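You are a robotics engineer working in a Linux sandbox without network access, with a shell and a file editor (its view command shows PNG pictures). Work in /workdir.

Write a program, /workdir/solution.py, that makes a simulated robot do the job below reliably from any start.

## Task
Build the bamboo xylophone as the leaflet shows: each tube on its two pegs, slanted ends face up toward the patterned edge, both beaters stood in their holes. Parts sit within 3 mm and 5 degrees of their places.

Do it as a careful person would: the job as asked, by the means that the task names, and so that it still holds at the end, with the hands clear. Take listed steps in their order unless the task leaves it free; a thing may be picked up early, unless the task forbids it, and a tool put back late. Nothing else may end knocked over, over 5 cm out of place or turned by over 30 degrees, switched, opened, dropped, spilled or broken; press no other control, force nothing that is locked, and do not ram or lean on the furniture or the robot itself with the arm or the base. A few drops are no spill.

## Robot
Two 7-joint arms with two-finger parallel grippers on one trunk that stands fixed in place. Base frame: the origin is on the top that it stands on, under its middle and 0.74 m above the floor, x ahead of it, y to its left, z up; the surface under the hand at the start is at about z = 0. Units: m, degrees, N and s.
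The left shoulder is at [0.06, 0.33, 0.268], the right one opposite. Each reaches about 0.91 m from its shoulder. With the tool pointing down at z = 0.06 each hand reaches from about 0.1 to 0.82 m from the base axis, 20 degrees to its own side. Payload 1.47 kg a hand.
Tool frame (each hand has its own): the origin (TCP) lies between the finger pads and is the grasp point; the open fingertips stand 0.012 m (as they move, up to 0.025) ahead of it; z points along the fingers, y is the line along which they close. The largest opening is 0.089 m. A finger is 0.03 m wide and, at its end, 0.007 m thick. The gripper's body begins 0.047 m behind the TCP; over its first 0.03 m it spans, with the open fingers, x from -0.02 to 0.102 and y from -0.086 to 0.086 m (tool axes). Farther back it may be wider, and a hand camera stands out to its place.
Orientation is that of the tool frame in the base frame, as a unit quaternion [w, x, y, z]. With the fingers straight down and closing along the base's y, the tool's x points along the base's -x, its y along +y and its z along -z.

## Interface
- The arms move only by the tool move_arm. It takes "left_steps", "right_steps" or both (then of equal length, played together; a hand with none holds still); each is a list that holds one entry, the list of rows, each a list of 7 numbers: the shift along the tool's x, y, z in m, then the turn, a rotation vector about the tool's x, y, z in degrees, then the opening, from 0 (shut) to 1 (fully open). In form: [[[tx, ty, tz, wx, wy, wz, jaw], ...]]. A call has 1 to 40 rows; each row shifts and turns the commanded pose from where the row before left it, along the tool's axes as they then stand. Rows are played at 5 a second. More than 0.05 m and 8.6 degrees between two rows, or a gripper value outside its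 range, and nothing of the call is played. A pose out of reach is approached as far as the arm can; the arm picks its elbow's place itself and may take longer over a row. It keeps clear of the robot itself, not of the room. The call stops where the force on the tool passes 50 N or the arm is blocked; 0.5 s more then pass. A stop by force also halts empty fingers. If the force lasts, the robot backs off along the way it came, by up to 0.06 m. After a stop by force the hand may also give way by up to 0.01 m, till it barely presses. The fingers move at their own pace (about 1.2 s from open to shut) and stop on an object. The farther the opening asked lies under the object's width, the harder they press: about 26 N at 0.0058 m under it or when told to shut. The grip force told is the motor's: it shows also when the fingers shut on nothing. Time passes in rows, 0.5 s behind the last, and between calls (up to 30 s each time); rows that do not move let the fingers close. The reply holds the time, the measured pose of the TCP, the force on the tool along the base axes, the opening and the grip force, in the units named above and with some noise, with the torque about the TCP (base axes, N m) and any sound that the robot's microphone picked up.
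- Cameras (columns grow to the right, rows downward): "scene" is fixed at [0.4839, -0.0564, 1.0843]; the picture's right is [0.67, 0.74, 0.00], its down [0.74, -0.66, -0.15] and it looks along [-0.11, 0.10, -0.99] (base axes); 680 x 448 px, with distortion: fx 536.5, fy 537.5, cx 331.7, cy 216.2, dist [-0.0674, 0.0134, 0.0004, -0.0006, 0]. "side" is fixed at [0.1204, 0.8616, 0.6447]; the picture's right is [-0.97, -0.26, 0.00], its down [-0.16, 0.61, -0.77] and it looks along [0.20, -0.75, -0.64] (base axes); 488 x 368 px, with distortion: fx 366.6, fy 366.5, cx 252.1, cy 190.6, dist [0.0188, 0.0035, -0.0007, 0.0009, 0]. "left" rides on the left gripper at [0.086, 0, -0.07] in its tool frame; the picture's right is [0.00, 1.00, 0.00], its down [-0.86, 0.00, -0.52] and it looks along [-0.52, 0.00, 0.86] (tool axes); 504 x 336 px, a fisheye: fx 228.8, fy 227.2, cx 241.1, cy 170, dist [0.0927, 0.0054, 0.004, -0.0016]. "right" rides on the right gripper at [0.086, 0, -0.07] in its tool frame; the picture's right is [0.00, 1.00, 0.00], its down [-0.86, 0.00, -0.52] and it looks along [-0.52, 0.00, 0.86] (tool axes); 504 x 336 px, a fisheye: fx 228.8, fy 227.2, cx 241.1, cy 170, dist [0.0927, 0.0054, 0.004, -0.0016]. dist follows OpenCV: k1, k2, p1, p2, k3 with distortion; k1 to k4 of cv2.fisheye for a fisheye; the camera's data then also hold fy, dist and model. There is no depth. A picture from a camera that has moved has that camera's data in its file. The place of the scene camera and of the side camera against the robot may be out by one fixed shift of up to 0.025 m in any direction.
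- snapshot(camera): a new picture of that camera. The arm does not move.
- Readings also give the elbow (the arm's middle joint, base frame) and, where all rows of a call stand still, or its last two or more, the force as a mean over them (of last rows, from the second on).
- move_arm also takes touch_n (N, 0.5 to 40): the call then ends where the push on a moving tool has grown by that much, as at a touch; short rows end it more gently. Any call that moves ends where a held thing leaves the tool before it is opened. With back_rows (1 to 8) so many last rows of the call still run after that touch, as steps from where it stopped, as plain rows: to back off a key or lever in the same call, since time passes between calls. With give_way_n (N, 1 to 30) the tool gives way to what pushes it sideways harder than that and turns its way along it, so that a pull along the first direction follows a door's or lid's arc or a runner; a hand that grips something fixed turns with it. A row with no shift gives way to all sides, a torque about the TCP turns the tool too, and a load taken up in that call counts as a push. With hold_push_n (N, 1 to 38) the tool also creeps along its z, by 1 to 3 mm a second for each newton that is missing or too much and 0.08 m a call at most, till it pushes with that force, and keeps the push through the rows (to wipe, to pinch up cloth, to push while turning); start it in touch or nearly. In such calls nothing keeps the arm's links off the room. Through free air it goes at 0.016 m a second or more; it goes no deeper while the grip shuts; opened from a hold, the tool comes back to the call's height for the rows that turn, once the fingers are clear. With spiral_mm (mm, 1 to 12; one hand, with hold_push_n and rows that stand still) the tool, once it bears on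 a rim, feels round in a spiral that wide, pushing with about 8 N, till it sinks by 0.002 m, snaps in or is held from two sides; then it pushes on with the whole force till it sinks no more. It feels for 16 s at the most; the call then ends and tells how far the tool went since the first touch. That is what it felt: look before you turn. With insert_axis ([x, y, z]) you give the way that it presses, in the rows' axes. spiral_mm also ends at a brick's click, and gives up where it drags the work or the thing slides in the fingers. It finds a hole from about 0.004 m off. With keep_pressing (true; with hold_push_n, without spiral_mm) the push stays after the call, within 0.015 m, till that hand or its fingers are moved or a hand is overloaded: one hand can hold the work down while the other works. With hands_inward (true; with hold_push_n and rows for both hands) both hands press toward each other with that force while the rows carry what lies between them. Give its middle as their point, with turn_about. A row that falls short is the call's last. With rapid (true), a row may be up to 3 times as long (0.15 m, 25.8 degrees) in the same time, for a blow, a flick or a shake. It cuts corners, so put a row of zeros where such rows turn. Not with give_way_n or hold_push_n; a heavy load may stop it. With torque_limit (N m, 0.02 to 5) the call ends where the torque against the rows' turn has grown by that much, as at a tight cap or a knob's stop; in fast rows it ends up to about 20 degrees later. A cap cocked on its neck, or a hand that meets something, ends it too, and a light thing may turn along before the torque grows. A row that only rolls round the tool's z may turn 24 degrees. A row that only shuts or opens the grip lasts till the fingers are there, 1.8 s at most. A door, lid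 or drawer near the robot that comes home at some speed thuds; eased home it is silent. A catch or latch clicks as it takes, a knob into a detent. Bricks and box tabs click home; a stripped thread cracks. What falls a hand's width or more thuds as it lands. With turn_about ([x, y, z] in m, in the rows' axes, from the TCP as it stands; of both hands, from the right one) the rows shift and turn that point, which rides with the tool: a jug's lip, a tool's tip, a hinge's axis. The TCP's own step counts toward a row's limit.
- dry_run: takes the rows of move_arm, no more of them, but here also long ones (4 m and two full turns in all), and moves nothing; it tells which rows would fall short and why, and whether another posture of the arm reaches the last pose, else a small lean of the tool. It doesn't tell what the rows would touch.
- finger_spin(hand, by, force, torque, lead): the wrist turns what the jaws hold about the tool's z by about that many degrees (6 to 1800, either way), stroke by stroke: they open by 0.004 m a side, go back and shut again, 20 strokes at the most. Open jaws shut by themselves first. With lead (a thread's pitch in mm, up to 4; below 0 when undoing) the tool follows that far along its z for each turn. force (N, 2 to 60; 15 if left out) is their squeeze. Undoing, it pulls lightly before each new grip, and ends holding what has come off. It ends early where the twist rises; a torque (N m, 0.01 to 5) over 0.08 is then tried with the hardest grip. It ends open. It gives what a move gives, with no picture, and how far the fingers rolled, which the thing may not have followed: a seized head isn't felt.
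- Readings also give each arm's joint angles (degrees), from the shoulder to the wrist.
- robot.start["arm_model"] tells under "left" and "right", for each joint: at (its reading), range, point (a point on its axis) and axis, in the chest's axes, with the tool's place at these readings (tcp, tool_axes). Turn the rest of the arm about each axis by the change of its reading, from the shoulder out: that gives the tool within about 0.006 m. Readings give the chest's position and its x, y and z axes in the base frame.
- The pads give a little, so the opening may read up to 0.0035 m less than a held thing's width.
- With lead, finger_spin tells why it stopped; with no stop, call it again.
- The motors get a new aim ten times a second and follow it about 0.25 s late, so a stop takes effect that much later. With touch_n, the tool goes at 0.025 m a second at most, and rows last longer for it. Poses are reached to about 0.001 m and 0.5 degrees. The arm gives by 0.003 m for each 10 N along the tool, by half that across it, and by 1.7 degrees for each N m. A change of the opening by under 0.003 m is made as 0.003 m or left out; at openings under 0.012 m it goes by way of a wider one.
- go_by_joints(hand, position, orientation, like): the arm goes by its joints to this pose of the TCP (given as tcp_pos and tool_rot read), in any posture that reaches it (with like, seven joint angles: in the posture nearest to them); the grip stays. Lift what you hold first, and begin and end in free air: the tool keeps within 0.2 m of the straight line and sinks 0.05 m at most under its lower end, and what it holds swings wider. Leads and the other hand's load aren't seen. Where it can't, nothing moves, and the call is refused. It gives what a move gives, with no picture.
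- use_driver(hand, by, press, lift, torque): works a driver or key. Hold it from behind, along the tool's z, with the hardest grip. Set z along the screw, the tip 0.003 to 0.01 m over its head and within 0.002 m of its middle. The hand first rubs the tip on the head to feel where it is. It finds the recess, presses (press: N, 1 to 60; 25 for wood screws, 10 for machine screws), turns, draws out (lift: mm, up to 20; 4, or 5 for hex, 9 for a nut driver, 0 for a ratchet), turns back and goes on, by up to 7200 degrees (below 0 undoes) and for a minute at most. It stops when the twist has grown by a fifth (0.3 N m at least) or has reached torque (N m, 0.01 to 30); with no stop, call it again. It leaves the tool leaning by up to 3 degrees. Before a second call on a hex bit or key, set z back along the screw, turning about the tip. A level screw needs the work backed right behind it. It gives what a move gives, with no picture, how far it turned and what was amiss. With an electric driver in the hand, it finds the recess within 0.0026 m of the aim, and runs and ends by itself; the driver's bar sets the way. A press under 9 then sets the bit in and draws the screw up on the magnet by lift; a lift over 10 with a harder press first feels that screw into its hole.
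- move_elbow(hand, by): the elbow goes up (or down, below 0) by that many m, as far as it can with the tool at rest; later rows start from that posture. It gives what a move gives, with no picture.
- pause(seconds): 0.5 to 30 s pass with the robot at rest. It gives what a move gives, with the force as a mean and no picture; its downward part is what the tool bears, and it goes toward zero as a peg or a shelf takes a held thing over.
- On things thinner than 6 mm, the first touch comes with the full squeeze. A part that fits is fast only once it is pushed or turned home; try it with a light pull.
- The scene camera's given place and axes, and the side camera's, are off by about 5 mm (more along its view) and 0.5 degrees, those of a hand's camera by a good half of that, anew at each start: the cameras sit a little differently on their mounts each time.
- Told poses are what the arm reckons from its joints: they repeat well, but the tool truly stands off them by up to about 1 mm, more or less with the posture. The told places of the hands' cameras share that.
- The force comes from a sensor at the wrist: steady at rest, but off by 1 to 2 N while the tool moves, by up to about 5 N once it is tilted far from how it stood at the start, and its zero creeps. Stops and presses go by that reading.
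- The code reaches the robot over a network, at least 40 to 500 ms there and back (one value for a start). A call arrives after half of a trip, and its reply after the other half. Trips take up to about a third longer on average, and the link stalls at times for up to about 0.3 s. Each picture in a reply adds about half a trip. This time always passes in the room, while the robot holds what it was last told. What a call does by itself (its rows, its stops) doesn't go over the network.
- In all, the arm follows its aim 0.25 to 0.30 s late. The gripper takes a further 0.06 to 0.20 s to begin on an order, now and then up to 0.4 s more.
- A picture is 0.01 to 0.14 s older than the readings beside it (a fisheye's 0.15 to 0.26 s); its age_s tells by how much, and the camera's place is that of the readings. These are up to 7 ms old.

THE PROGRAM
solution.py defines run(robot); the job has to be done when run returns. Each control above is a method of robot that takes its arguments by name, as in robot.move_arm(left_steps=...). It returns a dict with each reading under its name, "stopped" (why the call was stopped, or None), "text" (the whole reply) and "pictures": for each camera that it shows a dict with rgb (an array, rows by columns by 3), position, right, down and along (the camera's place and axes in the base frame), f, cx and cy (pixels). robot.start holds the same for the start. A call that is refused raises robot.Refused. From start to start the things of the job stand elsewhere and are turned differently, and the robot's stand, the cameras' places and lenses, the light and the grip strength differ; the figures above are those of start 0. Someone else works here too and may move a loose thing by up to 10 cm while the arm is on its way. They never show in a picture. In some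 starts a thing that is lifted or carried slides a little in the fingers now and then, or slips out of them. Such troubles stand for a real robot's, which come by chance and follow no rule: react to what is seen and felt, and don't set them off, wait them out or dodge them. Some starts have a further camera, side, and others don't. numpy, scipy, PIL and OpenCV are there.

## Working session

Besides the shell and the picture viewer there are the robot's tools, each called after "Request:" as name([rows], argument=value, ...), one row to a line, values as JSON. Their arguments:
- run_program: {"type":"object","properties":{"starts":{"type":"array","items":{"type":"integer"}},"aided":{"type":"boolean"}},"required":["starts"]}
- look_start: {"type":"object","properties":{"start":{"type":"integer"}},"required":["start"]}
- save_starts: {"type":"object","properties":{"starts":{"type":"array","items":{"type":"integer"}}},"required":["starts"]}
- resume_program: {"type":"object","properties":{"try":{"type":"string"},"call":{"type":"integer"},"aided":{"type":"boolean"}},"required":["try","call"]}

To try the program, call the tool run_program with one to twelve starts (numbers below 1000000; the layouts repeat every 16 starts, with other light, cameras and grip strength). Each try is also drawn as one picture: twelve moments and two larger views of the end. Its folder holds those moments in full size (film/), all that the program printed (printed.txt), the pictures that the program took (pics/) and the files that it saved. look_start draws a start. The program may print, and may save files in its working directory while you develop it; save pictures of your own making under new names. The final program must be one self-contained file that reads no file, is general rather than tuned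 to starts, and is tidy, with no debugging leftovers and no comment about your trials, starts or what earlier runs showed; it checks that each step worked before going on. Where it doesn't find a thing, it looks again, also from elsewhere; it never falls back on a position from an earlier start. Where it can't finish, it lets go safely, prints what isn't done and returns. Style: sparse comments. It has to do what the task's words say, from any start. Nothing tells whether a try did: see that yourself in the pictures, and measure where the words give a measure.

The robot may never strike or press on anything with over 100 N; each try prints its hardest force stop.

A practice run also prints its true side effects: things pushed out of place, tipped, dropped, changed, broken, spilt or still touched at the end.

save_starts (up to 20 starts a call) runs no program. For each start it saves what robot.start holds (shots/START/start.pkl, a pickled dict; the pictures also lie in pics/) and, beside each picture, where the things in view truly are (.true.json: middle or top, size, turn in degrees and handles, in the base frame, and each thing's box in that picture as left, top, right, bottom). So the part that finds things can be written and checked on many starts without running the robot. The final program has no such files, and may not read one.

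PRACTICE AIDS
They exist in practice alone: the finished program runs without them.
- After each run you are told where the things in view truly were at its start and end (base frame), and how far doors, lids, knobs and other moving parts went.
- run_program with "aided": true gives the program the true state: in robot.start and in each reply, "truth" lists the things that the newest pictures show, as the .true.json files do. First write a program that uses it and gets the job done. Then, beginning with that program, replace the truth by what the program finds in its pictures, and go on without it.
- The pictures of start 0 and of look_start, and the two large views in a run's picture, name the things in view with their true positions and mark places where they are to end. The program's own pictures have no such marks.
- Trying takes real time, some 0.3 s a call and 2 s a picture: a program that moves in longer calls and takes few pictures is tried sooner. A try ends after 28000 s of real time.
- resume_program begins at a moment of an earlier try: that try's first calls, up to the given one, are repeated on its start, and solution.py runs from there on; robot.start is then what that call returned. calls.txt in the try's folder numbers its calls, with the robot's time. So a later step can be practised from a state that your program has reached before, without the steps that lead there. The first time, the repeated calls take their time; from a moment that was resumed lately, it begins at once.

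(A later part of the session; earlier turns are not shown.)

```bash
cd /workdir && cat p2_vision.py
```

```text
# ---------------------------------------------------------------- seeing

def segment_gap(a, b, c, d):
    """Least distances between the segments a-b and c-d."""
    u, v, w = b - a, d - c, a - c
    uu, vv, uv, uw, vw = dot(u, u), dot(v, v), dot(u, v), dot(u, w), dot(v, w)
    s = np.clip((uv * vw - vv * uw) / np.maximum(uu * vv - uv ** 2, 1e-14), 0, 1)
    t = np.clip((uv * s + vw) / vv, 0, 1)
    s = np.clip((uv * t - uw) / uu, 0, 1)
    return norm(w + s[..., None] * u - t[..., None] * v, axis=-1)


def fingertip(opening):
    """How far the fingertips stand ahead of the TCP."""
    return np.interp(opening, [0, 0.018, 0.03, 0.05, 0.07, 0.089], [0.0244, 0.0253, 0.0248, 0.0227, 0.0185, 0.012])


def finger_boxes(opening):
    """Fingers and their links in the tool frame, as rows of low and high corner."""
    inner, tip = opening / 2, fingertip(opening)
    boxes = np.array([[[-0.015, inner, tip - 0.009], [0.015, inner + 0.007, tip]],
                      [[-0.015, inner, tip - 0.041], [0.015, inner + 0.0135, tip - 0.009]],
                      [[-0.013, inner, tip - 0.055], [0.013, inner + 0.022, tip - 0.041]],
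                      [[-0.013, 0.006, tip - 0.063], [0.013, inner + 0.036, tip - 0.055]],
                      [[-0.013, 0.006, -0.08], [0.013, min(inner + 0.052, 0.088), tip - 0.063]]])
    return np.vstack([boxes, np.sort(boxes * (1, -1, 1), axis=1)])


def tones(rgb):
    level = np.log((np.maximum(rgb, 0) + 0.08) / 1.08)
    return np.stack([level.mean(-1), level[..., 0] - level[..., 1], level[..., 1] - level[..., 2]], -1)


def misfit(tone, colour):
    return (((tone - PALETTE[colour, :3]) / PALETTE[colour, 3:]) ** 2).sum(-1)


class View:
    """One picture of a hand camera, white balanced on the table."""

    def __init__(self, picture, tool, opening, mount):
        self.lens = {key: np.array(picture[key], float) for key in ('f', 'fy', 'cx', 'cy', 'dist')}
        self.tool, self.opening = tool, opening
        self.remount(mount)
        self.rgb = cv2.GaussianBlur(np.asarray(picture['rgb'], np.float32), (0, 0), 0.6)
        self.rgb /= self.white()
        self.odds = None

    def remount(self, mount):
        self.camera = self.tool @ mount
        self.eye = self.camera[:3, 3]

    def white(self):
        points = grid(np.arange(0.05, 0.5, 0.01), np.arange(-0.6, 0.6, 0.01), [0])
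        seen = self.read(self.rgb, points[self.open_to(points)])
        if len(seen) < 50:
            seen = self.rgb[:200:4, ::4].reshape(-1, 3)
        tone = tones(seen / np.percentile(seen, 75))
        seen = seen[(norm(tone[:, 1:], axis=1) < 0.22) & (tone[:, 0] > -0.7)]
        for width in (0.2, 0.1):
            if len(seen) < 20:
                return np.median(self.rgb, (0, 1))
            white = np.median(seen, 0)
            seen = seen[norm(tones(seen / white) * (0.4, 1, 1), axis=1) < width]
        return white

    def project(self, points):
        x, y, z = np.moveaxis((points - self.eye) @ self.camera[:3, :3], -1, 0)
        r = np.hypot(x, y)
        angle = np.arctan2(r, z)
        scale = angle * np.polyval(np.r_[self.lens['dist'][::-1], 1], np.minimum(angle, 1.4) ** 2) / np.maximum(r, 1e-9)
        return self.lens['f'] * scale * x + self.lens['cx'], self.lens['fy'] * scale * y + self.lens['cy']

    def read(self, image, points):
        u, v = self.project(points)
        u, v = np.clip(u, 0, image.shape[1] - 1.001), np.clip(v, 0, image.shape[0] - 1.001)
        i, j = v.astype(int), u.astype(int)
        a, b = (v - i)[..., None], (u - j)[..., None]
        return (image[i, j] * (1 - b) + image[i, j + 1] * b) * (1 - a) + (image[i + 1, j] * (1 - b) + image[i + 1, j + 1] * b) * a

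    def open_to(self, points):
        """Which points lie in the picture and are not behind the fingers."""
        u, v = self.project(points)
        if not hasattr(self, 'mask'):
            self.mask = np.zeros(self.rgb.shape[:2], np.uint8)
            self.mask[4:-16, 4:-4] = 1
            rows, columns = np.indices(self.mask.shape)
            self.mask[np.hypot(columns - self.lens['cx'], rows - self.lens['cy']) > 1.15 * self.lens['f']] = 0
            for box in finger_boxes(self.opening):
                corners = grid(*box.T)
                edges = np.vstack([corners + t * (corners[k] - corners) for k in range(8) for t in (0, 0.25, 0.5)])
                hull = cv2.convexHull(np.int32(np.c_[self.project(apply(self.tool, edges))].round()))
                cv2.fillConvexPoly(self.mask, hull, 0)
                cv2.polylines(self.mask, [hull], True, 0, 5)
        height, width = self.mask.shape
        return self.mask[np.clip(v, 0, height - 1).astype(int), np.clip(u, 0, width - 1).astype(int)] > 0

    def colours(self):
        """For each pixel, how likely each colour is."""
        if self.odds is None:
            tone = tones(self.rgb)
            odds = np.stack([np.exp(-0.5 * misfit(tone, k)) for k in range(NAMES.index('hole'))], -1)
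            self.odds = np.float32(odds / (odds.sum(-1, keepdims=True) + 0.004))
        return self.odds

    def ignoring(self, rods):
        """A copy in which these rods have no colour."""
        view, kept = copy(self), np.ones(self.rgb.shape[:2], np.uint8)
        for rod in rods:
            for point in between(rod[:3], rod[3:6], 0.004):
                radius = (rod[6] + 0.002) * self.lens['f'] / norm(point - self.eye) + 1.5
                cv2.circle(kept, [int(round(value)) for value in self.project(point)], int(radius), 0, -1)
        view.odds = self.colours() * kept[..., None]
        return view

    def outline(self, shape, pose, others):
        """Points on the edges that a part shows, with the direction across each, its colour and its group."""
        eye = apply(inv(pose), self.eye)
        point, along, out, face, other = np.split(shape.marks[:, :15], 5, axis=1)
        sight = unit(eye - point)
        shown = (dot(face, sight) > np.where(other.any(1), 0, 0.3)) != (dot(other, sight) > 0)
        rows = [np.c_[point, along, out, shape.marks[:, 15:]][shown]]
        for rod in shape.rods:
            axis, radius = unit(rod[3:6] - rod[:3]), rod[6]
            middle = between(rod[:3], rod[3:6], 0.004)
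            across = eye - rod[:3] - dot(eye - rod[:3], axis) * axis
            if norm(across) > 0.2 * norm(eye - middle.mean(0)):
                lean = radius / norm(across)
                for side in (1, -1):
                    out = side * np.cross(axis, unit(across)) * np.sqrt(max(1 - lean ** 2, 0)) + lean * unit(across)
                    rows.append(np.c_[middle + radius * out, np.tile(np.r_[axis, out, rod[7], 0], (len(middle), 1))])
        rows = np.vstack(rows)
        point, along, out = apply(pose, rows[:, :3]), rows[:, 3:6] @ pose[:3, :3].T, rows[:, 6:9] @ pose[:3, :3].T
        sight = unit(self.eye - point)
        across = np.cross(along, sight)
        shown = self.open_to(point) & (norm(across, axis=1) > 0.3 * norm(along, axis=1))
        for rods, skip, margin in ((placed_rods(shape, pose), 0.012, -0.0015), (others, 0, 0.001)):
            near = (point + skip * sight)[shown, None]
            shown[shown] = (segment_gap(near, self.eye, rods[:, :3], rods[:, 3:6]) > rods[:, 6] + margin).all(1)
        across = unit(across) * np.sign(dot(across, out))[:, None]
        return point[shown], across[shown], rows[shown, 9].astype(int), rows[shown, 10].astype(int)

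    def edges(self, point, across, colour, reach):
        """How many pixels outward the edge of that colour lies from each point (NaN if there is none)."""
        pixel = norm(point - self.eye, axis=1) / self.lens['f']
        steps = np.arange(-reach - 2, reach + 2.1, 0.5)
        rgb = self.read(self.rgb, point[:, None] + steps[:, None] * (pixel[:, None] * across)[:, None])
        mix = rgb @ np.array([[0.1, 1, 0], [0.2, -1, 1], [0.05, 0, -1]])
        slope = norm(mix[:, 6:-2] - mix[:, 2:-6], axis=-1)
        wrong = np.sqrt(misfit(tones(rgb), colour[:, None]))
        inside, outside = np.minimum(wrong[:, :-8], wrong[:, 1:-7]), np.maximum(wrong[:, 8:], wrong[:, 7:-1])
        worth = np.sqrt(slope) * np.clip(outside - inside, 0, 1.5) / (1 + (inside / 2.5) ** 4) / (1 + (steps[4:-4] / reach) ** 2)
        peak = (slope[:, 1:-1] >= slope[:, :-2]) & (slope[:, 1:-1] > slope[:, 2:]) & (slope[:, 1:-1] > 0.025)
        rows, best = np.arange(len(point)), np.argmax(worth[:, 1:-1] * peak, 1) + 1
        a, b, c = slope[rows, best - 1], slope[rows, best], slope[rows, best + 1]
        offset = steps[best + 4] + 0.25 * (a - c) / np.minimum(a - 2 * b + c, -1e-9)
        return np.where(peak[rows, best - 1] & (worth[rows, best] > 0.04), offset, np.nan), pixel


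NO_RODS = np.zeros((0, 8))


def placed_rods(shape, pose):
    return np.c_[apply(pose, shape.rods[:, :3]), apply(pose, shape.rods[:, 3:6]), shape.rods[:, 6:]]


def solve(slopes, offsets, spreads, start, noise):
    """Robust least squares for a step; each unknown already lies `start` from where it is expected."""
    step = np.zeros(len(spreads))
    for width in (4, 2, 1, 0.6, 0.6):
        weight = 1 / (1 + ((offsets - slopes @ step) / width) ** 2) ** 2 / noise ** 2
        step = np.linalg.solve(slopes.T @ (slopes * weight[:, None]) + np.diag(1 / spreads ** 2),
                               slopes.T @ (weight * offsets) - start / spreads ** 2)
    return step, offsets - slopes @ step


def measure(view, shape, pose, others, reach, pivot):
    """Edge offsets, how they change as the part moves about a pivot and with each colour's bias, and their groups."""
    point, across, colour, group = view.outline(shape, pose, others)
    offset, pixel = view.edges(point, across, colour, reach)
    local, across = apply(inv(pivot), point), across @ pivot[:3, :3]
    slopes = np.c_[across, np.radians(np.cross(local, across))] / pixel[:, None]
    return offset, slopes, np.eye(len(NAMES))[colour], group


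def nudged(pose, pivot, step):
    return pose @ pivot @ shift(step[:3]) @ turn(step[3:6]) @ inv(pivot)


def fit(shape, pose, views, spreads, others=NO_RODS, members=(), pivot=None, reaches=(9, 5, 3, 2, 2)):
    """The pose at which a part's edges meet those in the pictures, and the share found of each group of edges.

    The spreads (mm and degrees) say how far off the given pose may be, in the axes of the pivot, a frame on the part.
    Members are shapes with their poses on the part.
    """
    pivot = shift(shape.centre) if pivot is None else pivot
    spreads = np.r_[np.array(spreads[:3]) / 1000, spreads[3:], [0.2] * len(NAMES)]
    moved, pieces = np.zeros(len(spreads)), [(shape, np.eye(4)), *members]
    for reach in reaches:
        rods = [placed_rods(piece, pose @ place) for piece, place in pieces]
        data = [measure(view, piece, pose @ place, np.vstack([others] + rods[:k] + rods[k + 1:]), reach, pose @ pivot)
                for view in views for k, (piece, place) in enumerate(pieces)]
        offset, slopes, biases, group = map(np.concatenate, zip(*data))
        found = ~np.isnan(offset)
        step, rest = solve(np.c_[slopes, biases][found], offset[found], spreads, moved, max(0.5, 0.05 * found.sum() ** 0.5))
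        moved[:6] += step[:6]
        pose = nudged(pose, pivot, step)
    found[found] = abs(rest) < 0.9
    return pose, np.array([found[group == g].sum() / ((group == g).sum() + 3) for g in range(3)])


def track(shape, starts, views, spreads, others=NO_RODS, pivot=None):
    """Fits a part from each start until it stays put. The first start wins unless another fits clearly better."""
    fits = []
    for pose in starts:
        for _ in range(5):
            last, (pose, found) = pose, fit(shape, pose, views, spreads, others, pivot=pivot)
            if abs(apply(pose - last, shape.balls[:, :3])).max() < 0.001:
                break
        fits.append((found.sum() + 0.15 * (not fits), pose, found))
    return max(fits, key=lambda item: item[0])[1:]


def centres(shape, poses):
    return poses[..., :3, :3] @ shape.centre + poses[..., :3, 3]


def twists(shape, rolls):
    """Turns of a part about its long axis, as it lies and end for end."""
    flips = np.eye(4), turn(Y * 180)
    return [shift(shape.centre) @ flip @ turn(shape.spine * roll) @ shift(-shape.centre) for flip in flips for roll in rolls]


def odds_at(points, colours, views):
    """How likely it is that each row of points has these colours; near views count most."""
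    total, count = np.zeros(points.shape[:2]), np.full(points.shape[:2], 1e-3)
    for view in views:
        near = view.open_to(points[:, ::5]).any(1)
        u, v = view.project(points[near])
        odds = view.colours()
        i, j = np.clip(v + 0.5, 0, odds.shape[0] - 1).astype(int), np.clip(u + 0.5, 0, odds.shape[1] - 1).astype(int)
        sure = view.mask[i, j] / dot(points[near] - view.eye, points[near] - view.eye) ** 2
        total[near] += sure * odds[i, j, colours]
        count[near] += sure
    return total / count


def likeness(shape, poses, views):
    """How well the colours in the pictures agree with the part at each of these poses."""
    scores = [[]]
    for batch in np.array_split(poses, len(poses) // 4000 + 1):
        points = shape.spots[:, :3] @ batch[:, :3, :3].transpose(0, 2, 1) + batch[:, None, :3, 3]
        scores.append(odds_at(points, shape.spots[:, 3].astype(int), views) @ shape.spots[:, 4])
    return np.concatenate(scores)


def coloured_points(colour, views, heights, step):
    points = grid(*[np.arange(low, high, step) for low, high in TABLE.T], heights)
    return points[odds_at(points[:, None], NAMES.index(colour), views)[:, 0] > 0.25]


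def best_places(shape, views, poses, spreads):
    """The three likeliest places near these poses, best first, with their scores."""
    scores, found = likeness(shape, poses, views), []
    while len(found) < 6 and scores.max(initial=0) > 0.1:
        pose = poses[np.argmax(scores)]
        scores[norm(centres(shape, poses) - centres(shape, pose), axis=1) < 0.025] = 0
        for size in (1, 1, 0.5, 0.5, 0.25, 0.25):
            steps, middle = RANDOM.normal(size=(250, 6)) * spreads * size, centres(shape, pose)
            trials = np.r_[[pose], shift(middle + steps[:, :3]) @ turn(steps[:, 3:]) @ shift(-middle) @ pose]
            if spreads[2]:
                trials = np.r_[trials, pose @ twists(shape, range(0, 360, 10))]
            score = likeness(shape, trials, views)
            pose = trials[np.argmax(score)]
        found.append((score.max(), pose))
    return sorted(found, key=lambda item: -item[0])[:3]


def search_level(shape, views, height, step):
    """Searches for a part that lies level with its centre at a known height."""
    seeds = coloured_points(shape.colour, views, [height], step)
    poses = shift(seeds)[:, None] @ turn(grid([0], [0], range(0, 360, 10))) @ shift(-shape.centre)
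    return best_places(shape, views, poses.reshape(-1, 4, 4), np.array([step, step, 0, 0, 0, 6]))


def search_fallen(shape, views, others, near, radius, count=60000):
    """Searches for a part in any attitude, most closely around a point. The others are the rods of the known parts."""
    views = [view.ignoring(others[others[:, 7] == NAMES.index(shape.colour)]) for view in views]
    seeds = coloured_points(shape.colour, views, np.arange(0.007, 0.15, 0.006), 0.006)
    if not len(seeds):
        return []
    weight = 1 / (1 + (norm((seeds - near)[:, :2], axis=1) / radius) ** 4)
    seeds = RANDOM.choice(seeds, count, p=weight / weight.sum())
    yaw, roll = RANDOM.uniform(-180, 180, (2, count, 1))
    pitch = RANDOM.normal(size=(count, 1)) * RANDOM.choice([3, 15, 60], (count, 1))
    level = inv(frame(shape.centre, shape.spine, np.cross(shape.spine, Y)))
    poses = shift(seeds) @ turn(Z * yaw) @ turn(Y * pitch) @ turn(X * roll) @ level
    return best_places(shape, views, poses, np.array([0.004] * 3 + [4] * 3))


def calibrate(shape, pose, mount, groups):
    """How a hand camera truly sits on its mount, from views of one flat thing that lies on the table.

    The views of a group differ only in the wrist's roll, so they share the arm's own small error.
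    """
    spreads = np.r_[0.01, 0.01, 0.0002, 0.03, 0.03, 5, [0.003] * 3, [0.4] * 3, [0.2] * len(NAMES),
                    np.tile([0.0006] * 3 + [0.1] * 3, len(groups))]
    moved, pivot = np.zeros(len(spreads)), shift(shape.centre)
    for reach in (9, 6, 4, 2, 2, 2):
        offsets, rows = [], []
        for k, group in enumerate(groups):
            seen = nudged(pose, pivot, moved[-6 * len(groups):][6 * k:])
            for view in group:
                view.remount(mount)
                offset, slopes, biases, _ = measure(view, shape, seen, NO_RODS, reach, seen @ pivot)
                relative = inv(view.camera) @ seen @ pivot
                push, twist = slopes[:, :3] @ relative[:3, :3].T, slopes[:, 3:] @ relative[:3, :3].T
                offsets.append(offset)
                rows.append(np.c_[slopes, -push, -twist - np.radians(np.cross(relative[:3, 3], push)), biases,
                                  np.kron(np.eye(len(groups))[k], slopes)])
        offset, rows = np.concatenate(offsets), np.vstack(rows)
        found = ~np.isnan(offset)
        step, rest = solve(rows[found], offset[found], spreads, moved, 0.2)
        step[12:12 + len(NAMES)] = 0
        moved += step
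        pose, mount = nudged(pose, pivot, step), mount @ shift(step[6:9]) @ turn(step[9:12])
    print('   groups', (moved[-6 * len(groups):].reshape(-1, 6) * ([1000] * 3 + [1] * 3))[-2:].ravel(), np.median(abs(rest)))  #D
    return mount, pose, (abs(rest) < 0.6).sum() / max(len(offset), 1)


def contrast(shape, poses, views):
    """How sharply the brightness changes across all four edges of a sheet at each of these poses."""
    rotations = poses[:, :3, :3].transpose(0, 2, 1)
    points, along = shape.marks[:, :3] @ rotations + poses[:, None, :3, 3], shape.marks[:, 3:6] @ rotations
    normal = unit(np.cross(along[:, :1], along[:, -1:]))
    total, count = np.zeros(points.shape[:2]), np.full(points.shape[:2], 0.2)
    for view in views:
        level = np.log(view.rgb.mean(-1, keepdims=True) + 0.1)
        seen = view.open_to(points) & (abs(dot(normal, unit(points - view.eye))) > 0.1)
        point, sight = points[seen], points[seen] - view.eye
        step = 2 * norm(sight, axis=1, keepdims=True) / view.lens['f']
        across = step * unit(np.cross(along[seen], sight))
        ahead = np.cross(across, unit(sight))
        change = [abs(view.read(level, point + d) - view.read(level, point - d))[:, 0] for d in (across, ahead)]
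        total[seen] += np.clip((change[0] - 2 * change[1]) / 0.1, 0, 1)
        count[seen] += 1
    return ((total / count).reshape(len(poses), 4, -1).mean(2) + 0.02).prod(1) ** 0.25


def find_leaflets(shape, views):
    """Each long straight line is tried as a leaflet's top edge."""
    poses, cell = [], 0.002
    for view in views:
        span = np.arange(-0.4, 0.4, cell)
        points = grid(span + view.eye[0], span + view.eye[1], [LEAFLET_TOP[2]])
        flat = np.clip(150 * view.read(view.rgb, points).mean(-1), 0, 255).reshape(len(span), -1)
        lines = cv2.createLineSegmentDetector().detect(np.uint8(flat.T))[0]
        for ends in [] if lines is None else lines.reshape(-1, 2, 2) * cell + span[0] + view.eye[:2]:
            ends = np.c_[ends, [LEAFLET_TOP[2]] * 2]
            length = norm(ends[1] - ends[0])
            if 0.07 < length < 0.44 and view.open_to(ends.mean(0)):
                slides = np.arange(length / 2 - 0.22, 0.22 - length / 2, 0.008)
                for side in (1, -1):
                    pose = frame(ends.mean(0), side * (ends[1] - ends[0]), Z)
                    poses += [pose @ shift(slide * X - LEAFLET_TOP) for slide in slides]
    poses, found = np.reshape(poses, (-1, 4, 4)), []
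    scores = contrast(shape, poses, views)
    for _ in range(12):
        if scores.max(initial=0) < 0.15:
            break
        pose = poses[np.argmax(scores)]
        scores[norm((poses - pose)[:, :2].reshape(-1, 8), axis=1) < 0.06] = 0
        for size in (2, 1, 1, 0.5):
            trials = np.array([pose @ shift(size * np.array([0.003 * x, 0.002 * y, 0])) @ turn(Z * size * 0.6 * yaw)
                               for x, y, yaw in product((0, 1, -1), repeat=3)])
            score = contrast(shape, trials, views)
            pose = trials[np.argmax(score)]
        found.append((score.max(), pose))
    leaflets = []
    for score, pose in sorted(found, key=lambda item: -item[0]):
        print('   leaflet', round(score, 2), show(pose))  #D
        if score > 0.6 and all(norm(pose[:3, 3] - other[:3, 3]) > 0.42 for other in leaflets):
            leaflets.append(pose)
    return leaflets
```

```bash
cd /workdir && cat p3_motion.py p5_dev.py
```

```text
# ---------------------------------------------------------------- moving

UPPER_ARM, FOREARM, HAND = np.array([[0.0525, 0, 0.293], [-0.0775, 0, 0.3426], [-0.076, 0, 0.2468]])
JOINT_LOW = np.array([-175, -116, -175, 35, -175, -95, -175])
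JOINT_HIGH = np.array([175, 118, 175, 181, 175, 178, 175])
WIDEST = 0.089
TRAVEL_HEIGHT = 0.37
BODY_BOXES = np.array([[[-0.035, -0.055, -0.16], [0.035, 0.055, -0.047]], [[-0.057, -0.02, -0.125], [-0.03, 0.02, -0.082]],
                       [[0.076, -0.018, -0.1], [0.114, 0.018, -0.063]], [[0.035, -0.016, -0.128], [0.085, 0.016, -0.08]]])


class Setback(Exception):
    """A step did not go as planned."""


def about_z(angle):
    c, s, o = np.cos(angle), np.sin(angle), 0 * angle
    return np.stack([c, -s, o, s, c, o, o, o, o + 1], -1).reshape(np.shape(angle) + (3, 3))


def about_y(angle):
    c, s, o = np.cos(angle), np.sin(angle), 0 * angle
    return np.stack([c, o, s, o, o + 1, o, -s, o, c], -1).reshape(np.shape(angle) + (3, 3))


def line_of_poses(a, b, step, angle):
    vector = rotvec(inv(a) @ b)
    count = int(max(norm(b[:3, 3] - a[:3, 3]) / step, norm(vector) / angle)) + 1
    return [shift(t * (b - a)[:3, 3]) @ a @ turn(t * vector) for t in np.arange(1, count + 1) / count]


class Room:
    """Everything to keep clear of, as balls (rows of x, y, z and radius)."""

    def __init__(self, balls):
        self.balls, self.tree, self.wide = balls, cKDTree(balls[:, :3]), balls[balls[:, 3] > 0.03]

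    def clearance(self, tool, opening, load=None):
        """The least gap to the hand and to the balls that it holds (given in the tool frame)."""
        boxes = np.vstack([finger_boxes(opening), BODY_BOXES])
        balls = self.balls[self.tree.query_ball_point(apply(tool, [0.02, 0, -0.07]), 0.24)]
        local = ((balls[:, :3] - tool[:3, 3]) @ tool[:3, :3])[:, None]
        gaps = norm(np.maximum(np.maximum(boxes[:, 0] - local, local - boxes[:, 1]), 0), axis=-1) - balls[:, 3:]
        lowest = tool[2, 3] + (boxes * tool[2, :3]).min(1).sum(1).min()
        least = min(gaps.min(initial=0.1), lowest)
        if load is not None:
            load = np.c_[apply(tool, load[:, :3]), load[:, 3]]
            least = min(least, self.gaps(load).min(), (load[:, 2] - load[:, 3]).min())
        return least

    def gaps(self, balls):
        distance, near = self.tree.query(balls[:, :3], 6)
        wide = norm(balls[:, None, :3] - self.wide[:, :3], axis=-1) - self.wide[:, 3]
        return np.c_[distance - self.balls[near, 3], wide].min(1) - balls[:, 3]

    def spares(self, tool, elbow, wrist):
        """Whether the arm's links keep off the room (the robot keeps off itself)."""
        balls = self.balls[(self.balls[:, 2] > 0.05) & (self.balls[:, 3] < 0.03)]
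        flange, top = apply(tool, [[0, 0, -0.17], [0, 0, -0.26]])
        for a, b, radius in ((flange, top, 0.047), (top, wrist, 0.055), (wrist, elbow, 0.07)):
            along = np.clip(dot(balls[:, :3] - a, b - a) / dot(b - a, b - a), 0, 1)[:, None]
            if (norm(a + along * (b - a) - balls[:, :3], axis=1) < radius + balls[:, 3]).any() or b[2] < radius + 0.01:
                return False
        return True


class Arm:
    def __init__(self, robot, name):
        self.robot, self.name = robot, name
        self.side = 1 if name == 'left' else -1
        self.shoulder = np.array([0.06, 0.33 * self.side, 0.268])
        self.signs = np.array([-self.side, 1] * 3 + [-self.side])
        self.read(robot.start)
        self.aim, self.jaw, self.parked = self.pose, WIDEST, False
        picture = robot.start['pictures'][name]
        self.mount = inv(self.pose) @ frame(picture['position'], picture['right'], np.array(picture['along']))

    def read(self, reply):
        w, x, y, z = reply[self.name + '_tool_rot']
        self.pose = shift(reply[self.name + '_tcp_pos'])
        self.pose[:3, :3] = Rotation.from_quat([x, y, z, w]).as_matrix()
        self.joints = np.array(reply[self.name + '_joint angles'])
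        self.opening = reply[self.name + '_gripper_width']
        self.force = np.array(reply[self.name + '_wrist_force'])
        self.reply = reply  #D
        return reply.get('stopped')

    def chain(self, joints):
        """The tool's pose, and each joint's axis and place."""
        angles = np.radians(joints) * self.signs
        turns = about_z(angles), about_y(angles)
        rotation, point, axes, points = np.eye(3), self.shoulder, [], []
        for k, link in enumerate((0 * Z, 0 * Z, UPPER_ARM, FOREARM, 0 * Z, HAND, 0 * Z)):
            axes.append(rotation[:, 2 - k % 2] * self.signs[k])
            points.append(point)
            rotation = rotation @ turns[k % 2][k]
            point = point + rotation @ link
        pose = shift(point)
        pose[:3, :3] = rotation * (-1, -1, 1)
        return pose, np.array(axes), np.array(points)

    def postures(self, pose):
        """Joint angles that reach a pose, the most natural first."""
        q7 = np.radians(np.tile(np.arange(-174, 175, 1.0), 2))
        hand = pose[:3, :3] @ about_z(-q7 - np.pi)
        wrist = pose[:3, 3] - hand @ HAND - self.shoulder
        upper, fore = norm(UPPER_ARM), norm(FOREARM)
        with np.errstate(invalid='ignore'):
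            q4 = np.arccos((dot(wrist, wrist) - upper ** 2 - fore ** 2) / (2 * upper * fore))
            q4 += np.arctan2(UPPER_ARM[0], UPPER_ARM[2]) - np.arctan2(FOREARM[0], FOREARM[2])
            a, b = about_y(-q4) @ UPPER_ARM + FOREARM, np.einsum('nji,nj->ni', hand, wrist)
            q5 = np.arcsin(-b[:, 1] / a[:, 0])
        q5[len(q5) // 2:] = np.pi - q5[len(q5) // 2:]
        q6 = np.arctan2(a[:, 0] * np.cos(q5), a[:, 2]) - np.arctan2(b[:, 0], b[:, 2])
        r = hand @ about_y(-q6) @ about_z(-q5) @ about_y(-q4)
        q = np.c_[np.arctan2(r[:, 1, 2], r[:, 0, 2]), np.arccos(np.clip(r[:, 2, 2], -1, 1)),
                  np.arctan2(r[:, 2, 1], -r[:, 2, 0]), q4, q5, q6, q7]
        q = wrap(np.degrees(np.vstack([q, q * (1, -1, 1, 1, 1, 1, 1) + np.pi * np.array([1, 0, 1, 0, 0, 0, 0])])) * self.signs)
        q = q[(np.minimum(q - JOINT_LOW, JOINT_HIGH - q) > 2).all(1) & (abs(q[:, [2, 4]]) < 90).all(1)]
        return q[np.argsort(self.strain(q))]

    @staticmethod
    def strain(joints):
        margin = np.minimum(joints - JOINT_LOW, JOINT_HIGH - joints)
        return (np.maximum(20 - margin, 0) ** 2).sum(-1) / 100 + (joints[..., 2] / 60) ** 2 + (joints[..., 4] / 60) ** 2

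    def follow(self, joints, poses, room):
        """The joint angles after the tool has passed through these poses, or None if the arm can't do that."""
        last = self.chain(joints)[0]
        for waypoint in poses:
            for pose in line_of_poses(last, waypoint, 0.04, 12):
                for attempt in range(6):
                    tool, axes, points = self.chain(joints)
                    error = np.r_[(pose - tool)[:3, 3], np.radians(rotvec(pose @ inv(tool)))]
                    if norm(error) < 0.003:
                        break
                    joints = joints + np.degrees(np.linalg.pinv(np.c_[np.cross(axes, tool[:3, 3] - points), axes].T) @ error)
                if attempt == 5 or (np.minimum(joints - JOINT_LOW, JOINT_HIGH - joints) < 2).any():
                    return None
                if not room.spares(tool, points[3], points[4]):
                    return None
            last = waypoint
        return joints

    def rows(self, poses, step, angle):
        rows, last = [], self.aim
        for waypoint in poses:
            for pose in line_of_poses(last, waypoint, step, angle):
                change = inv(last) @ pose
                rows.append([float(v) for v in (*change[:3, 3], *rotvec(change), self.jaw / WIDEST)])
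                last = pose
        return rows

    def can_follow(self, poses):
        try:
            text = self.robot.dry_run(**{self.name + '_steps': [self.rows(poses, 1, 90)]})['text']
        except self.robot.Refused as refusal:
            text = str(refusal)
        if 'every row is in reach' not in text: print('   dry run:', text[:400])  #D
        return 'every row is in reach' in text

    def play(self, rows, **options):
        self.parked = False
        return self.read(self.robot.move_arm(**{self.name + '_steps': [rows]}, **options))

    def move(self, poses, step=0.035, **options):
        """Goes through the poses in straight lines; returns why it stopped short, if it did."""
        rows, stopped = self.rows(poses, step, 7), None
        for first in range(0, len(rows), 40):
            stopped = stopped or self.play(rows[first:first + 40], **options)
        distance, angle = gap(self.pose, poses[-1])
        MOVES.append((self.name, self.aim, poses[-1], self.pose, stopped, options))  #D
        if (distance > 0.002 or angle > 1) and not options.get('touch_n') == 3: print('   off', show(inv(poses[-1]) @ self.pose), stopped and stopped[:200])  #D
        if not stopped and (distance > 0.012 or angle > 5):
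            stopped = 'it fell short'
        self.aim = self.pose if stopped or distance > 0.002 or angle > 1.2 else poses[-1]
        return stopped

    def go(self, poses, **options):
        stopped = self.move(poses, **options)
        if stopped:
            raise Setback(f'the {self.name} arm stopped: {stopped}')

    def jump(self, pose, joints=None, halve=True):
        """Goes by the joints, which is safe only at the travel height."""
        joints = next(iter(self.postures(pose)), None) if joints is None else joints
        if joints is None:
            return False
        x, y, z, w = Rotation.from_matrix(pose[:3, :3]).as_quat().tolist()
        try:
            reply = self.robot.go_by_joints(hand=self.name, position=pose[:3, 3].tolist(), orientation=[w, x, y, z], like=joints.tolist())
        except self.robot.Refused as refusal:
            print('   refused', show(pose), joints, refusal)  #D
            middle = (self.joints + joints) / 2
            halfway = self.chain(middle)[0]
            halfway[2, 3] = max(halfway[2, 3], TRAVEL_HEIGHT)
            return halve and self.jump(halfway, middle, False) and self.jump(pose, joints, False)
        stopped = self.read(reply)
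        self.aim, self.parked = self.pose if stopped or gap(pose, self.pose)[0] > 0.003 else pose, False
        return not stopped

    def grip(self, opening):
        if opening != self.jaw:
            self.jaw = opening
            self.play(self.rows([self.aim], 1, 1))

    def look(self):
        self.read(self.robot.pause(seconds=0.5))
        picture = self.robot.snapshot(camera=self.name)['pictures'][self.name]
        record(self, picture)  #D
        return View(picture, self.pose, self.opening, self.mount)


def find_routes(arm, joints, room, start, end, opening, load=None):
    """Yields ways from one tool pose to another, low and short ones first, each with the joint angles at its end."""
    least = np.clip(min(room.clearance(pose, opening, load) for pose in (start, end)) - 0.001, -0.002, 0.001)
    a, b = start[:3, 3], end[:3, 3]
    levels = np.unique(np.r_[a[2], b[2], np.arange(min(a[2], b[2]) + 0.025, 0.42, 0.025)])
    swing = wrap(heading(end) - heading(start))
    aside = unit(np.cross(b - a, Z))
    high_ways = []
    for detour, yaw in product((0, 0.07, -0.07, 0.15, -0.15), (swing, swing - 360 * np.sign(swing))):
        lean = rotvec(inv(turn(Z * yaw) @ start) @ end)
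        count = int(max((norm(b - a) + 2 * abs(detour)) / 0.025, abs(yaw) / 10, norm(lean) / 8)) + 1
        track = [shift((a + t * (b - a) + np.sin(np.pi * t) * detour * aside) * (1, 1, 0)) @ turn(Z * yaw * t) @ shift(-a) @ start @ turn(t * lean)
                 for t in np.linspace(0, 1, count + 1)]
        if arm.follow(joints, [shift((a[2] + k / count * (b - a)[2]) * Z) @ pose for k, pose in enumerate(track)], NO_ROOM) is None:
            continue
        margins = np.minimum(least + 0.006 * np.minimum(np.arange(count + 1), np.arange(count, -1, -1)), 0.014)
        free = np.array([[room.clearance(shift(z * Z) @ pose, opening, load) for z in levels] for pose in track]) >= margins[:, None]
        poses = [shift(levels[level] * Z) @ track[k] for k, level in lowest_way(free, levels, *np.searchsorted(levels, (a[2], b[2])))]
        last = arm.follow(joints, poses, room) if poses else None
        if last is not None:
            top = max(pose[2, 3] for pose in poses)
            if top < max(a[2], b[2]) + 0.12:
                yield poses, last
            else:
                high_ways.append((top, poses, last))
    for _, poses, last in sorted(high_ways, key=lambda way: way[0]):
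        yield poses, last


def lowest_way(free, levels, first, last):
    """The lowest way through a table of free places (along the track by height), as pairs of indices."""
    ways = {first: (0, [])}
    for k, column in enumerate(free):
        runs = np.cumsum(~column)
        reached = {}
        for level in np.flatnonzero(column):
            options = [(cost + 3 * abs(levels[level] - levels[old]) + levels[level], way + [(k, old)] + [(k, level)] * int(old != level))
                       for old, (cost, way) in ways.items() if column[old] and runs[old] == runs[level]]
            if options:
                reached[level] = min(options)
        ways = reached
    return ways[last][1] if last in ways else []


NO_ROOM = Room(np.zeros((0, 4)))



import pickle, traceback, time, base64
np.set_printoptions(precision=2, suppress=True, linewidth=170)
LOG, MOVES, JOB, STATES, TRUTH = [], [], [], {}, []
RESUME = globals().get('RESUME')
def show(pose):
    return np.r_[pose[:3, 3] * 1000, Rotation.from_matrix(pose[:3, :3]).as_euler('ZYX', degrees=True)]
def everything(j):
    return [j.board, j.stand] + j.parts
def pose_of(t):
    return None if t.base is not None and t.base.place is None else t.pose
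def record(arm, picture):
    p = dict(picture); p.update(name=arm.name, pose={arm.name: (arm.pose[:3, 3], arm.pose[:3, :3])}, width={arm.name: arm.opening}, mount=arm.mount)
    j = JOB[0]
    p['parts'] = {t.name: pose_of(t) for t in everything(j)}; p['holding'] = j.hold and j.hold.pose; p['aim'] = arm.aim; p['truth'] = list(TRUTH)
    p['bases'] = {t.name: t.base and t.base.name for t in everything(j)}
    print('   [pic %d c%d t=%.0f]' % (len(LOG), arm.robot.count, arm.reply['t']), end='')
    LOG.append(p)
def state(j):
    h = j.hold
    return dict(parts={t.name: (t.place, t.base and t.base.name) for t in everything(j)}, seen={t.name: t.last_seen for t in everything(j)},
                hold=h and dict(part=h.part.name, arm=h.arm.name, grasp=dict(vars(h.grasp)), origin=(h.origin[0], h.origin[1] and h.origin[1].name), pivot=h.pivot, pose=h.pose),
                arms=[(a.mount, a.aim, a.jaw, a.parked) for a in j.arms], surveys=j.surveys)
class Counting:
    def __init__(self, robot):
        self.robot, self.count, self.start, self.Refused = robot, RESUME['call'] if RESUME else 0, robot.start, robot.Refused
    def __getattr__(self, name):
        def call(**kw):
            if JOB and hasattr(JOB[0], 'hold'): STATES[self.count] = state(JOB[0])
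            self.count += 1
            reply = getattr(self.robot, name)(**kw)
            if name == 'snapshot' and reply.get('truth'):
                j = JOB[0]; truth = reply['truth']; truth = truth['things'] if isinstance(truth, dict) else truth
                TRUTH[:] = truth
            return reply
        return call
_run, _init = run, Job.__init__
def _new(self, robot):
    JOB.append(self)
    if RESUME:
        robot.start = dict(robot.pause(seconds=0.5)); robot.start['pictures'] = {n: dict(position=[0, 0, 0], right=[1, 0, 0], along=[0, 0, 1]) for n in ('left', 'right')}
    _init(self, robot)
    if RESUME:
        names = {t.name: t for t in everything(self)}
        for n, (place, base) in sorted(RESUME['parts'].items(), key=lambda i: i[1][1] is not None): names[n].put(place, names.get(base))
        for n, p in RESUME.get('seen', {}).items(): names[n].last_seen = p
        for a, (a.mount, aim, a.jaw, a.parked) in zip(self.arms, RESUME['arms']): a.aim = aim if gap(aim, a.pose)[0] < 0.002 else a.pose
        self.fixed, self.calibrated, self.surveys = RESUME['fixed'], True, RESUME.get('surveys', 1)
        h = RESUME.get('hold')
        if h:
            self.hold = H = Hold.__new__(Hold); H.grasp = Grasp.__new__(Grasp); vars(H.grasp).update(h['grasp'])
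            H.part, H.arm, H.pivot, H.pose = names[h['part']], self.arms[h['arm'] == 'left'], h['pivot'], h['pose']
            H.origin = h['origin'][0], names.get(h['origin'][1])
        self.names = names
        if 'TEST' in globals(): TEST(self)
Job.__init__ = _new
def run(robot):
    import io, contextlib
    out = io.StringIO(); t0 = time.process_time(); robot = Counting(robot)
    with contextlib.redirect_stdout(out):
        try:
            _run(robot)
        except SystemExit:
            pass
        except Exception:
            traceback.print_exc(file=out)
    STATES[robot.count] = state(JOB[0]); STATES['fixed'] = JOB[0].fixed
    open('dev.txt', 'w').write(out.getvalue())
    pickle.dump(LOG, open('log.pkl', 'wb')); pickle.dump(MOVES, open('moves.pkl', 'wb')); pickle.dump(STATES, open('states.pkl', 'wb'))
    lines = [l[:150] for l in out.getvalue().splitlines() if not l.startswith((' ', '=='))]
    print('\n'.join(lines[-8:])); print('cpu', round(time.process_time() - t0), 'pics', len(LOG))
```

```bash
cd /workdir && sed -n 1,330p p4_job.py
```

```text
# ---------------------------------------------------------------- the job

ON_TABLE = (4, 4, 0.5, 0.12, 0.12, 2)
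PROBES = 0.0013 * np.array([(0, 0), (0, 0), (1, 0), (-1, 0), (0, 1), (0, -1), (2, 0), (-2, 0), (1, 1), (-1, -1), (1, -1), (-1, 1)])
# The robot's own columns, and the far side of the table where other kits lie.
KEEP_OUT = np.vstack([np.c_[grid([0.06], [-0.33, 0.33], np.arange(0, 0.2, 0.02)), [0.065, *[0.053] * 9] * 2],
                      np.c_[grid([0.06], [-0.33, 0.33], [0.22, 0.26, 0.3]), [0.08] * 6],
                      np.c_[grid([0], [0], np.arange(0, 0.3, 0.03)), [0.055] * 10],
                      np.c_[grid([0.69, 0.74], np.linspace(-0.6, 0.6, 25), [0.02, 0.07, 0.12]), [0.029] * 150]])


def flat(pose):
    return shift(pose[:3, 3] * (1, 1, 0)) @ turn(Z * heading(pose))


def along(origin, axis):
    """A frame with x along an axis and y level."""
    return frame(origin, axis, Z - axis[2] * axis)


def on(base, place):
    return place if base is None else base.pose @ place


def lean(tool):
    """How far the line along which the fingers close is off level."""
    return np.degrees(np.arcsin(tool[2, 1]))


def backed_off(tool, distance):
    """The tool moved upward within the plane of its fingers or, if it leans far, straight back."""
    return shift(distance * (-tool[:3, 2] if tilt(tool) < 147 else unit(Z - tool[2, 1] * tool[:3, 1]))) @ tool


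class Grasp:
    """A tool pose in a part's stance. The fingertips' lower corner reaches `depth` under the frame `at`."""

    def __init__(self, at, yaw, pitch, depth, width, awkward, slack=0.012, seats=True):
        tips = downward((0.015 * np.sin(np.radians(abs(pitch))) - depth) * Z, yaw, pitch)
        self.pose, self.pivot = at @ tips @ shift(-fingertip(width) * Z), at @ turn(Z * yaw)
        self.width, self.opening, self.release = width, width + slack, width + 0.005
        self.awkward, self.seats = awkward + (0.012 - slack) * 300, seats


class Part:
    """A thing of the job. Its place is kept relative to the base that it sits on, if there is one."""
    telling, spin = 0, 1.5

    def __init__(self, name, shape, seats=()):
        self.name, self.shape, self.seats = name, shape, seats
        self.place = self.base = None
        self.last_seen = 0.3 * X

    @property
    def pose(self):
        return on(self.base, self.place)

    def put(self, place, base=None):
        self.place, self.base = place, base
        if place is not None:
            self.last_seen = apply(self.pose, self.shape.centre)

    def correct(self, pose):
        self.put(pose if self.base is None else inv(self.base.pose) @ pose, self.base)

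    def balls(self, pose=None):
        return np.c_[apply(self.pose if pose is None else pose, self.shape.balls[:, :3]), self.shape.balls[:, 3]]

    def stance(self):
        """The frame that the grasps refer to."""
        return self.pose @ shift(self.shape.centre)

    def laid_flat(self):
        attitude = inv(self.stance()) @ self.pose
        balls = self.balls(attitude)
        return shift((balls[:, 3] - balls[:, 2]).max() * Z) @ attitude


class Tube(Part):
    depth, spin = PEG_TIP[0] - CUSHION[0], 8

    def stance(self):
        return along(self.pose[:3, 3], self.pose[:3, 0])

    def roll(self):
        return rotvec(inv(self.stance()) @ self.pose)[0]

    def grasps(self):
        for yaw, pitch, roll, x, slack in product((0, 180), (0, 15, -15, 30, -30), (0, 8, -8, 16, -16), (0, 0.035, -0.035), (0.012, 0.006)):
            yield Grasp(shift(x * X) @ turn(X * roll), yaw, pitch, min(0.006, 0.008 - 0.00035 * abs(roll)), 2 * TUBE_RADIUS,
                        abs(pitch) / 10 + abs(roll) / 8 + abs(x) * 50, slack, not x and abs(roll - self.roll()) < 7)


class Post(Part):
    """A part that stands in holes. If it has fallen over, it is taken by an upright member, with the hand leaning."""

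    def stance(self):
        return super().stance() if tilt(self.pose) < 30 else along(apply(self.pose, self.neck), self.pose[:3, 2])

    def grasps(self):
        if tilt(self.pose) < 30:
            yield from self.upright_grasps()
            return
        for slack in (0.012, 0.006):
            for pitch in (45, 35, 55):
                corner = shift(-0.015 * np.cos(np.radians(pitch)) * X)
                yield Grasp(corner, 0, -pitch, self.bite, self.width, abs(pitch - 45) / 10, slack)
            for yaw, pitch in product((0, 180), (0, 10, -10)):
                yield Grasp(np.eye(4), yaw, pitch, self.bite, self.width, abs(pitch) / 10, slack, seats=False)


class Trestle(Post):
    depth, neck, width, bite = BOARD_TOP - TRESTLE_FOOT, np.array([0.07, 0, 0.05]), 0.0126, 0.0045

    def upright_grasps(self):
        for yaw, pitch in product((0, 180), (0, 15, -15, 30, -30)):
            yield Grasp(np.eye(4), yaw, pitch, 0.01, 0.0116, abs(pitch) / 10 + (yaw == 180))


class Beater(Post):
    depth, neck, width, bite = BOARD_TOP - BEATER_FOOT, BEATER_HEAD * Z, 0.016, 0.0063
    telling = 1

    def upright_grasps(self):
        for yaw, pitch in product(range(0, 360, 45), (0, 15, -15, 30, -30)):
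            yield Grasp(np.eye(4), yaw, pitch, 0.009, self.width, abs(pitch) / 10)


class Hold:
    """A part in a hand: its pose in the tool frame, and where it came from."""

    def __init__(self, part, arm, grasp):
        self.part, self.arm, self.grasp = part, arm, grasp
        self.origin = part.place, part.base
        self.pivot = inv(part.pose) @ part.stance() @ grasp.pivot
        self.pose = inv(arm.pose) @ part.pose
        self.pose[1, 3] -= (inv(arm.pose) @ part.stance() @ grasp.pose)[1, 3]

    def tool_at(self, pose):
        return pose @ inv(self.pose)


class Job:
    def __init__(self, robot):
        self.arms = [Arm(robot, 'right'), Arm(robot, 'left')]
        self.board, self.stand = Part('board', board_shape()), Part('stand', stand_shape())
        rails = [frame(np.r_[np.mean(holes, 0), 0], np.r_[np.subtract(*holes[::-1]), 0], Z) for holes in LEG_HOLES]
        holes = [shift([x, y, 0]) @ turn(Z * yaw) for x, y in BEATER_HOLES for yaw in range(0, 360, 45)]
        pegs = [frame(apply(rails[0], [x, 0, z + TUBE_RADIUS]) * (1, 0, 1), -Y, Z) for x, z in zip(PEG_X, CUSHION)]
        self.trestles = [Trestle(f'trestle {k + 1}', trestle_shape(), rails) for k in range(2)]
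        self.tubes = [Tube(f'{NAMES[k]} tube', tube_shape(k), [pegs[k]]) for k in range(8)]
        self.beaters = [Beater(f'beater {k + 1}', beater_shape(), holes) for k in range(2)]
        self.parts = self.trestles + self.tubes + self.beaters
        self.fixed, self.hold, self.surveys, self.calibrated, self.failed = KEEP_OUT, None, 0, False, []

    def room(self, without=None):
        things = [self.board, self.stand] + self.parts
        return Room(np.vstack([self.fixed] + [p.balls() for p in things if p.pose is not None and p is not without]))

    def rods(self, *without):
        return np.vstack([NO_RODS] + [placed_rods(p.shape, p.pose) for p in self.parts if p.pose is not None and p not in without])

    def members(self, base):
        return [p for p in self.parts if p.base is base]

    def to_do(self):
        return [p for p in self.parts if p.base is not self.board]

    # ---- getting about

    def rise(self, arm):
        if arm.pose[2, 3] > TRAVEL_HEIGHT - 0.005:
            return
        room = self.room()
        for entry in self.entries(arm, arm.aim):
            way = self.way_down(entry, arm.aim, room, arm.jaw, strict=False)
            if way and arm.follow(arm.joints, way[::-1], room) is not None and arm.can_follow(way[::-1]):
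                arm.move(way[::-1])
                break
        if arm.pose[2, 3] < TRAVEL_HEIGHT - 0.005:
            print('   no planned way up')  #D
            arm.move([shift((TRAVEL_HEIGHT - arm.aim[2, 3]) * Z) @ arm.aim])

    def take_turn(self, arm):
        """Parks the other arm and lifts this one to the travel height."""
        for other in self.arms:
            self.rise(other)
            if other is not arm and not other.parked:
                other.parked = other.jump(downward((0, 0.8 * other.side, 0.45), 180 + 97 * other.side))

    @staticmethod
    def entries(arm, pose):
        """Poses at the travel height from which to go down to this one."""
        out = (pose[:3, 3] - arm.shoulder) * (1, 1, 0)
        for inward, sideways in ((0, 0), (0.06, 0), (0.03, 0.07), (0.03, -0.07), (0.14, 0), (-0.06, 0)):
            place = (np.clip(norm(out), 0.22, 0.56) - inward) * unit(out) + sideways * np.cross(Z, unit(out))
            yield shift(place - out + (TRAVEL_HEIGHT - pose[2, 3]) * Z) @ pose

    @staticmethod
    def way_down(entry, pose, room, opening, strict=True):
        least = min(0.008, room.clearance(pose, opening) - 0.001)
        for above in (0.06, 0.15, 0) if least > 0.002 or not strict else ():
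            way = [entry, backed_off(pose, min(above, entry[2, 3] - pose[2, 3])), pose]
            poses = line_of_poses(*way[:2], 0.02, 10) + line_of_poses(*way[1:], 0.02, 10)
            if all(room.clearance(p, opening) >= least for p in poses):
                return way

    def ways_to(self, arm, pose, opening):
        """Yields ways down to a pose, with the joint angles at their top and at their end."""
        room = self.room()
        for entry in self.entries(arm, pose):
            way = self.way_down(entry, pose, room, opening)
            for joints in arm.postures(entry)[:16:15] if way else []:
                last = arm.follow(joints, way, room)
                if last is not None:
                    yield way, joints, last

    def visit(self, arm, pose):
        """Takes the empty hand to a pose and returns the views from the travel height and from there."""
        self.take_turn(arm)
        for way, joints, _ in islice(self.ways_to(arm, pose, arm.jaw), 4):
            if arm.jump(way[0], joints) and arm.can_follow(way):
                high = arm.look()
                arm.move(way)
                return [high, arm.look()]
        return []

    def look_closely(self, arm, point):
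        """Looks at a place from two opposite sides, each time from high up and from near by."""
        arm.grip(WIDEST)
        room, out, options = self.room(), (point - arm.shoulder) * (1, 1, 0), []
        middle = point - unit(out) * (norm(out) - np.clip(norm(out), 0.27, 0.55))
        for height, yaw in product((0.14, 0.18, 0.22), range(0, 180, 30)):
            pair = [downward(middle + height * Z, yaw + side) for side in (0, 180)]
            options.append((height - min(min(room.clearance(p, WIDEST) for p in pair), 0.05) * 2, pair))
        for _, pair in sorted(options, key=lambda option: option[0]):
            if all(next(self.ways_to(arm, pose, WIDEST), None) for pose in pair):
                break
        return [self.visit(arm, pose) for pose in pair]

    def survey(self):
        """Looks over the whole table, each time from somewhat other places."""
        views, offset = {}, [(0, 0, 0), (0.03, 0.1, 0), (-0.05, -0.06, 0)][self.surveys % 3]
        self.surveys += 1
        for arm in self.arms:
            self.take_turn(arm)
            arm.grip(WIDEST)
            tool = downward(0 * Z, 90 * arm.side, -31)
            views[arm] = []
            for eye in np.array([(0.26, -0.1, 0.48), (0.46, 0.12, 0.48), (0.44, 0.42, 0.48), (0.26, 0.66, 0.48)]) + offset:
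                if arm.jump(shift(eye * (1, arm.side, 1) - apply(tool, [0.086, 0, -0.07])) @ tool):
                    views[arm].append(arm.look())
        return views

    # ---- finding things

    def check_base(self, base, views, whole=True):
        """Corrects the pose of the board or the stand; tells whether it still shows there."""
        members = self.members(base) if whole else []
        pose, found = fit(base.shape, flat(base.pose), views, ON_TABLE, self.rods(*members), [(p.shape, p.place) for p in members],
                          reaches=(6, 4, 2, 2))
        print('   base', base.name, show(inv(base.pose) @ pose), found)  #D
        if found[0] > 0.45:
            base.put(pose)
        return found[0] > 0.45

    def find_base(self, base, views):
        if base.place is not None and self.check_base(base, views):
            return True
        members = [(p.shape, p.place) for p in self.members(base)]
        for score, pose in search_level(combined(base.shape, members), views, BOARD_TOP, 0.015):
            fits = [fit(base.shape, pose @ turn(Z * yaw), views, (8, 8, 1, 0.2, 0.2, 4), members=members) for yaw in (0, 180)]
            pose, found = max(fits, key=lambda item: item[1].sum())
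            print('   found', base.name, round(score, 2), show(pose), found, fits[0][1], fits[1][1])  #D
            if score > 0.3 and found[0] > 0.45:
                base.put(flat(pose))
                return True
        return False

    def check_part(self, part, views, twisted=False):
        """Corrects the pose of a part that is at rest; tells whether it still shows there."""
        pivot, seated = inv(part.pose) @ part.stance(), part.base is self.board
        starts = part.pose @ twists(part.shape, (0, 30, -30, 180)) if twisted else [part.pose]
        pose, found = track(part.shape, starts, views, (4, 4, 0.6, part.spin, 0.4, 3), self.rods(part), pivot)
        print('   check', part.name, show(inv(part.pose @ pivot) @ pose @ pivot), found)  #D
        there = found[part.telling] > 0.45 and gap(pose @ pivot, part.stance())[0] < (0.005 if seated else 0.02)
        if there and not seated:
            part.correct(pose)
        return there

    def find_tube(self, tube, views):
        for score, pose in search_level(tube.shape, views, TUBE_RADIUS, 0.004)[:1]:
            fits = [fit(tube.shape, pose @ turn(Z * yaw), views, (4, 4, 0.5, 10, 0.3, 3)) for yaw in (0, 180)]
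            pose, found = max(fits, key=lambda item: item[1][2])
            print('   found', tube.name, round(score, 2), show(pose), found)  #D
            if score > 0.6 and found[0] > 0.45:
                tube.put(pose)

    def locate(self, part, views):
        """Finds a part wherever and however it lies, which may be in its seat."""
        part.put(None)
        shape, others = part.shape, self.rods()
        for score, pose in search_fallen(shape, views, others, part.last_seen, 0.15):
            print('   candidate', part.name, round(score, 2), show(pose))  #D
            middle = apply(pose, shape.centre)
            if score < 0.3:
                break
            arm = min(self.arms, key=lambda arm: abs(norm((middle - arm.shoulder)[:2]) - 0.38))
            close = sum(self.look_closely(arm, middle), []) or views
            for score, pose in search_fallen(shape, close, others, middle, 0.02, 20000)[:1]:
                pose, found = track(shape, pose @ twists(shape, range(0, 360, 30)), close, (3, 3, 3, 8, 8, 8), others)
                print('   located', part.name, round(score, 2), show(pose), 'tilt %.0f' % tilt(pose), found)  #D
                if score > 0.4 and found[part.telling] > 0.65 and found[:2].min() > 0.25:
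                    part.put(pose)
                    for seat in self.free_seats(part):
                        seen, meant = (apply(p, np.vstack([shape.centre, shape.feet])) for p in (pose, self.board.pose @ seat))
                        if norm(seen - meant, axis=1).max() < 0.006:
                            part.put(seat, self.board)
                    return

    def calibrate(self, arm, views):
        """Learns from the board how the camera sits on its mount."""
        visits = self.look_closely(arm, self.board.last_seen - 0.008 * Z)
        before = arm.mount  #D
        arm.mount, pose, found = calibrate(self.board.shape, self.board.pose, arm.mount, [[v] for v in views] + list(zip(*visits)))
        print('   mount', arm.name, show(inv(before) @ arm.mount), show(pose), found)  #D
        self.board.put(flat(pose))
        for view in sum(visits, views):
            view.remount(arm.mount)
        return sum(visits, [])
```

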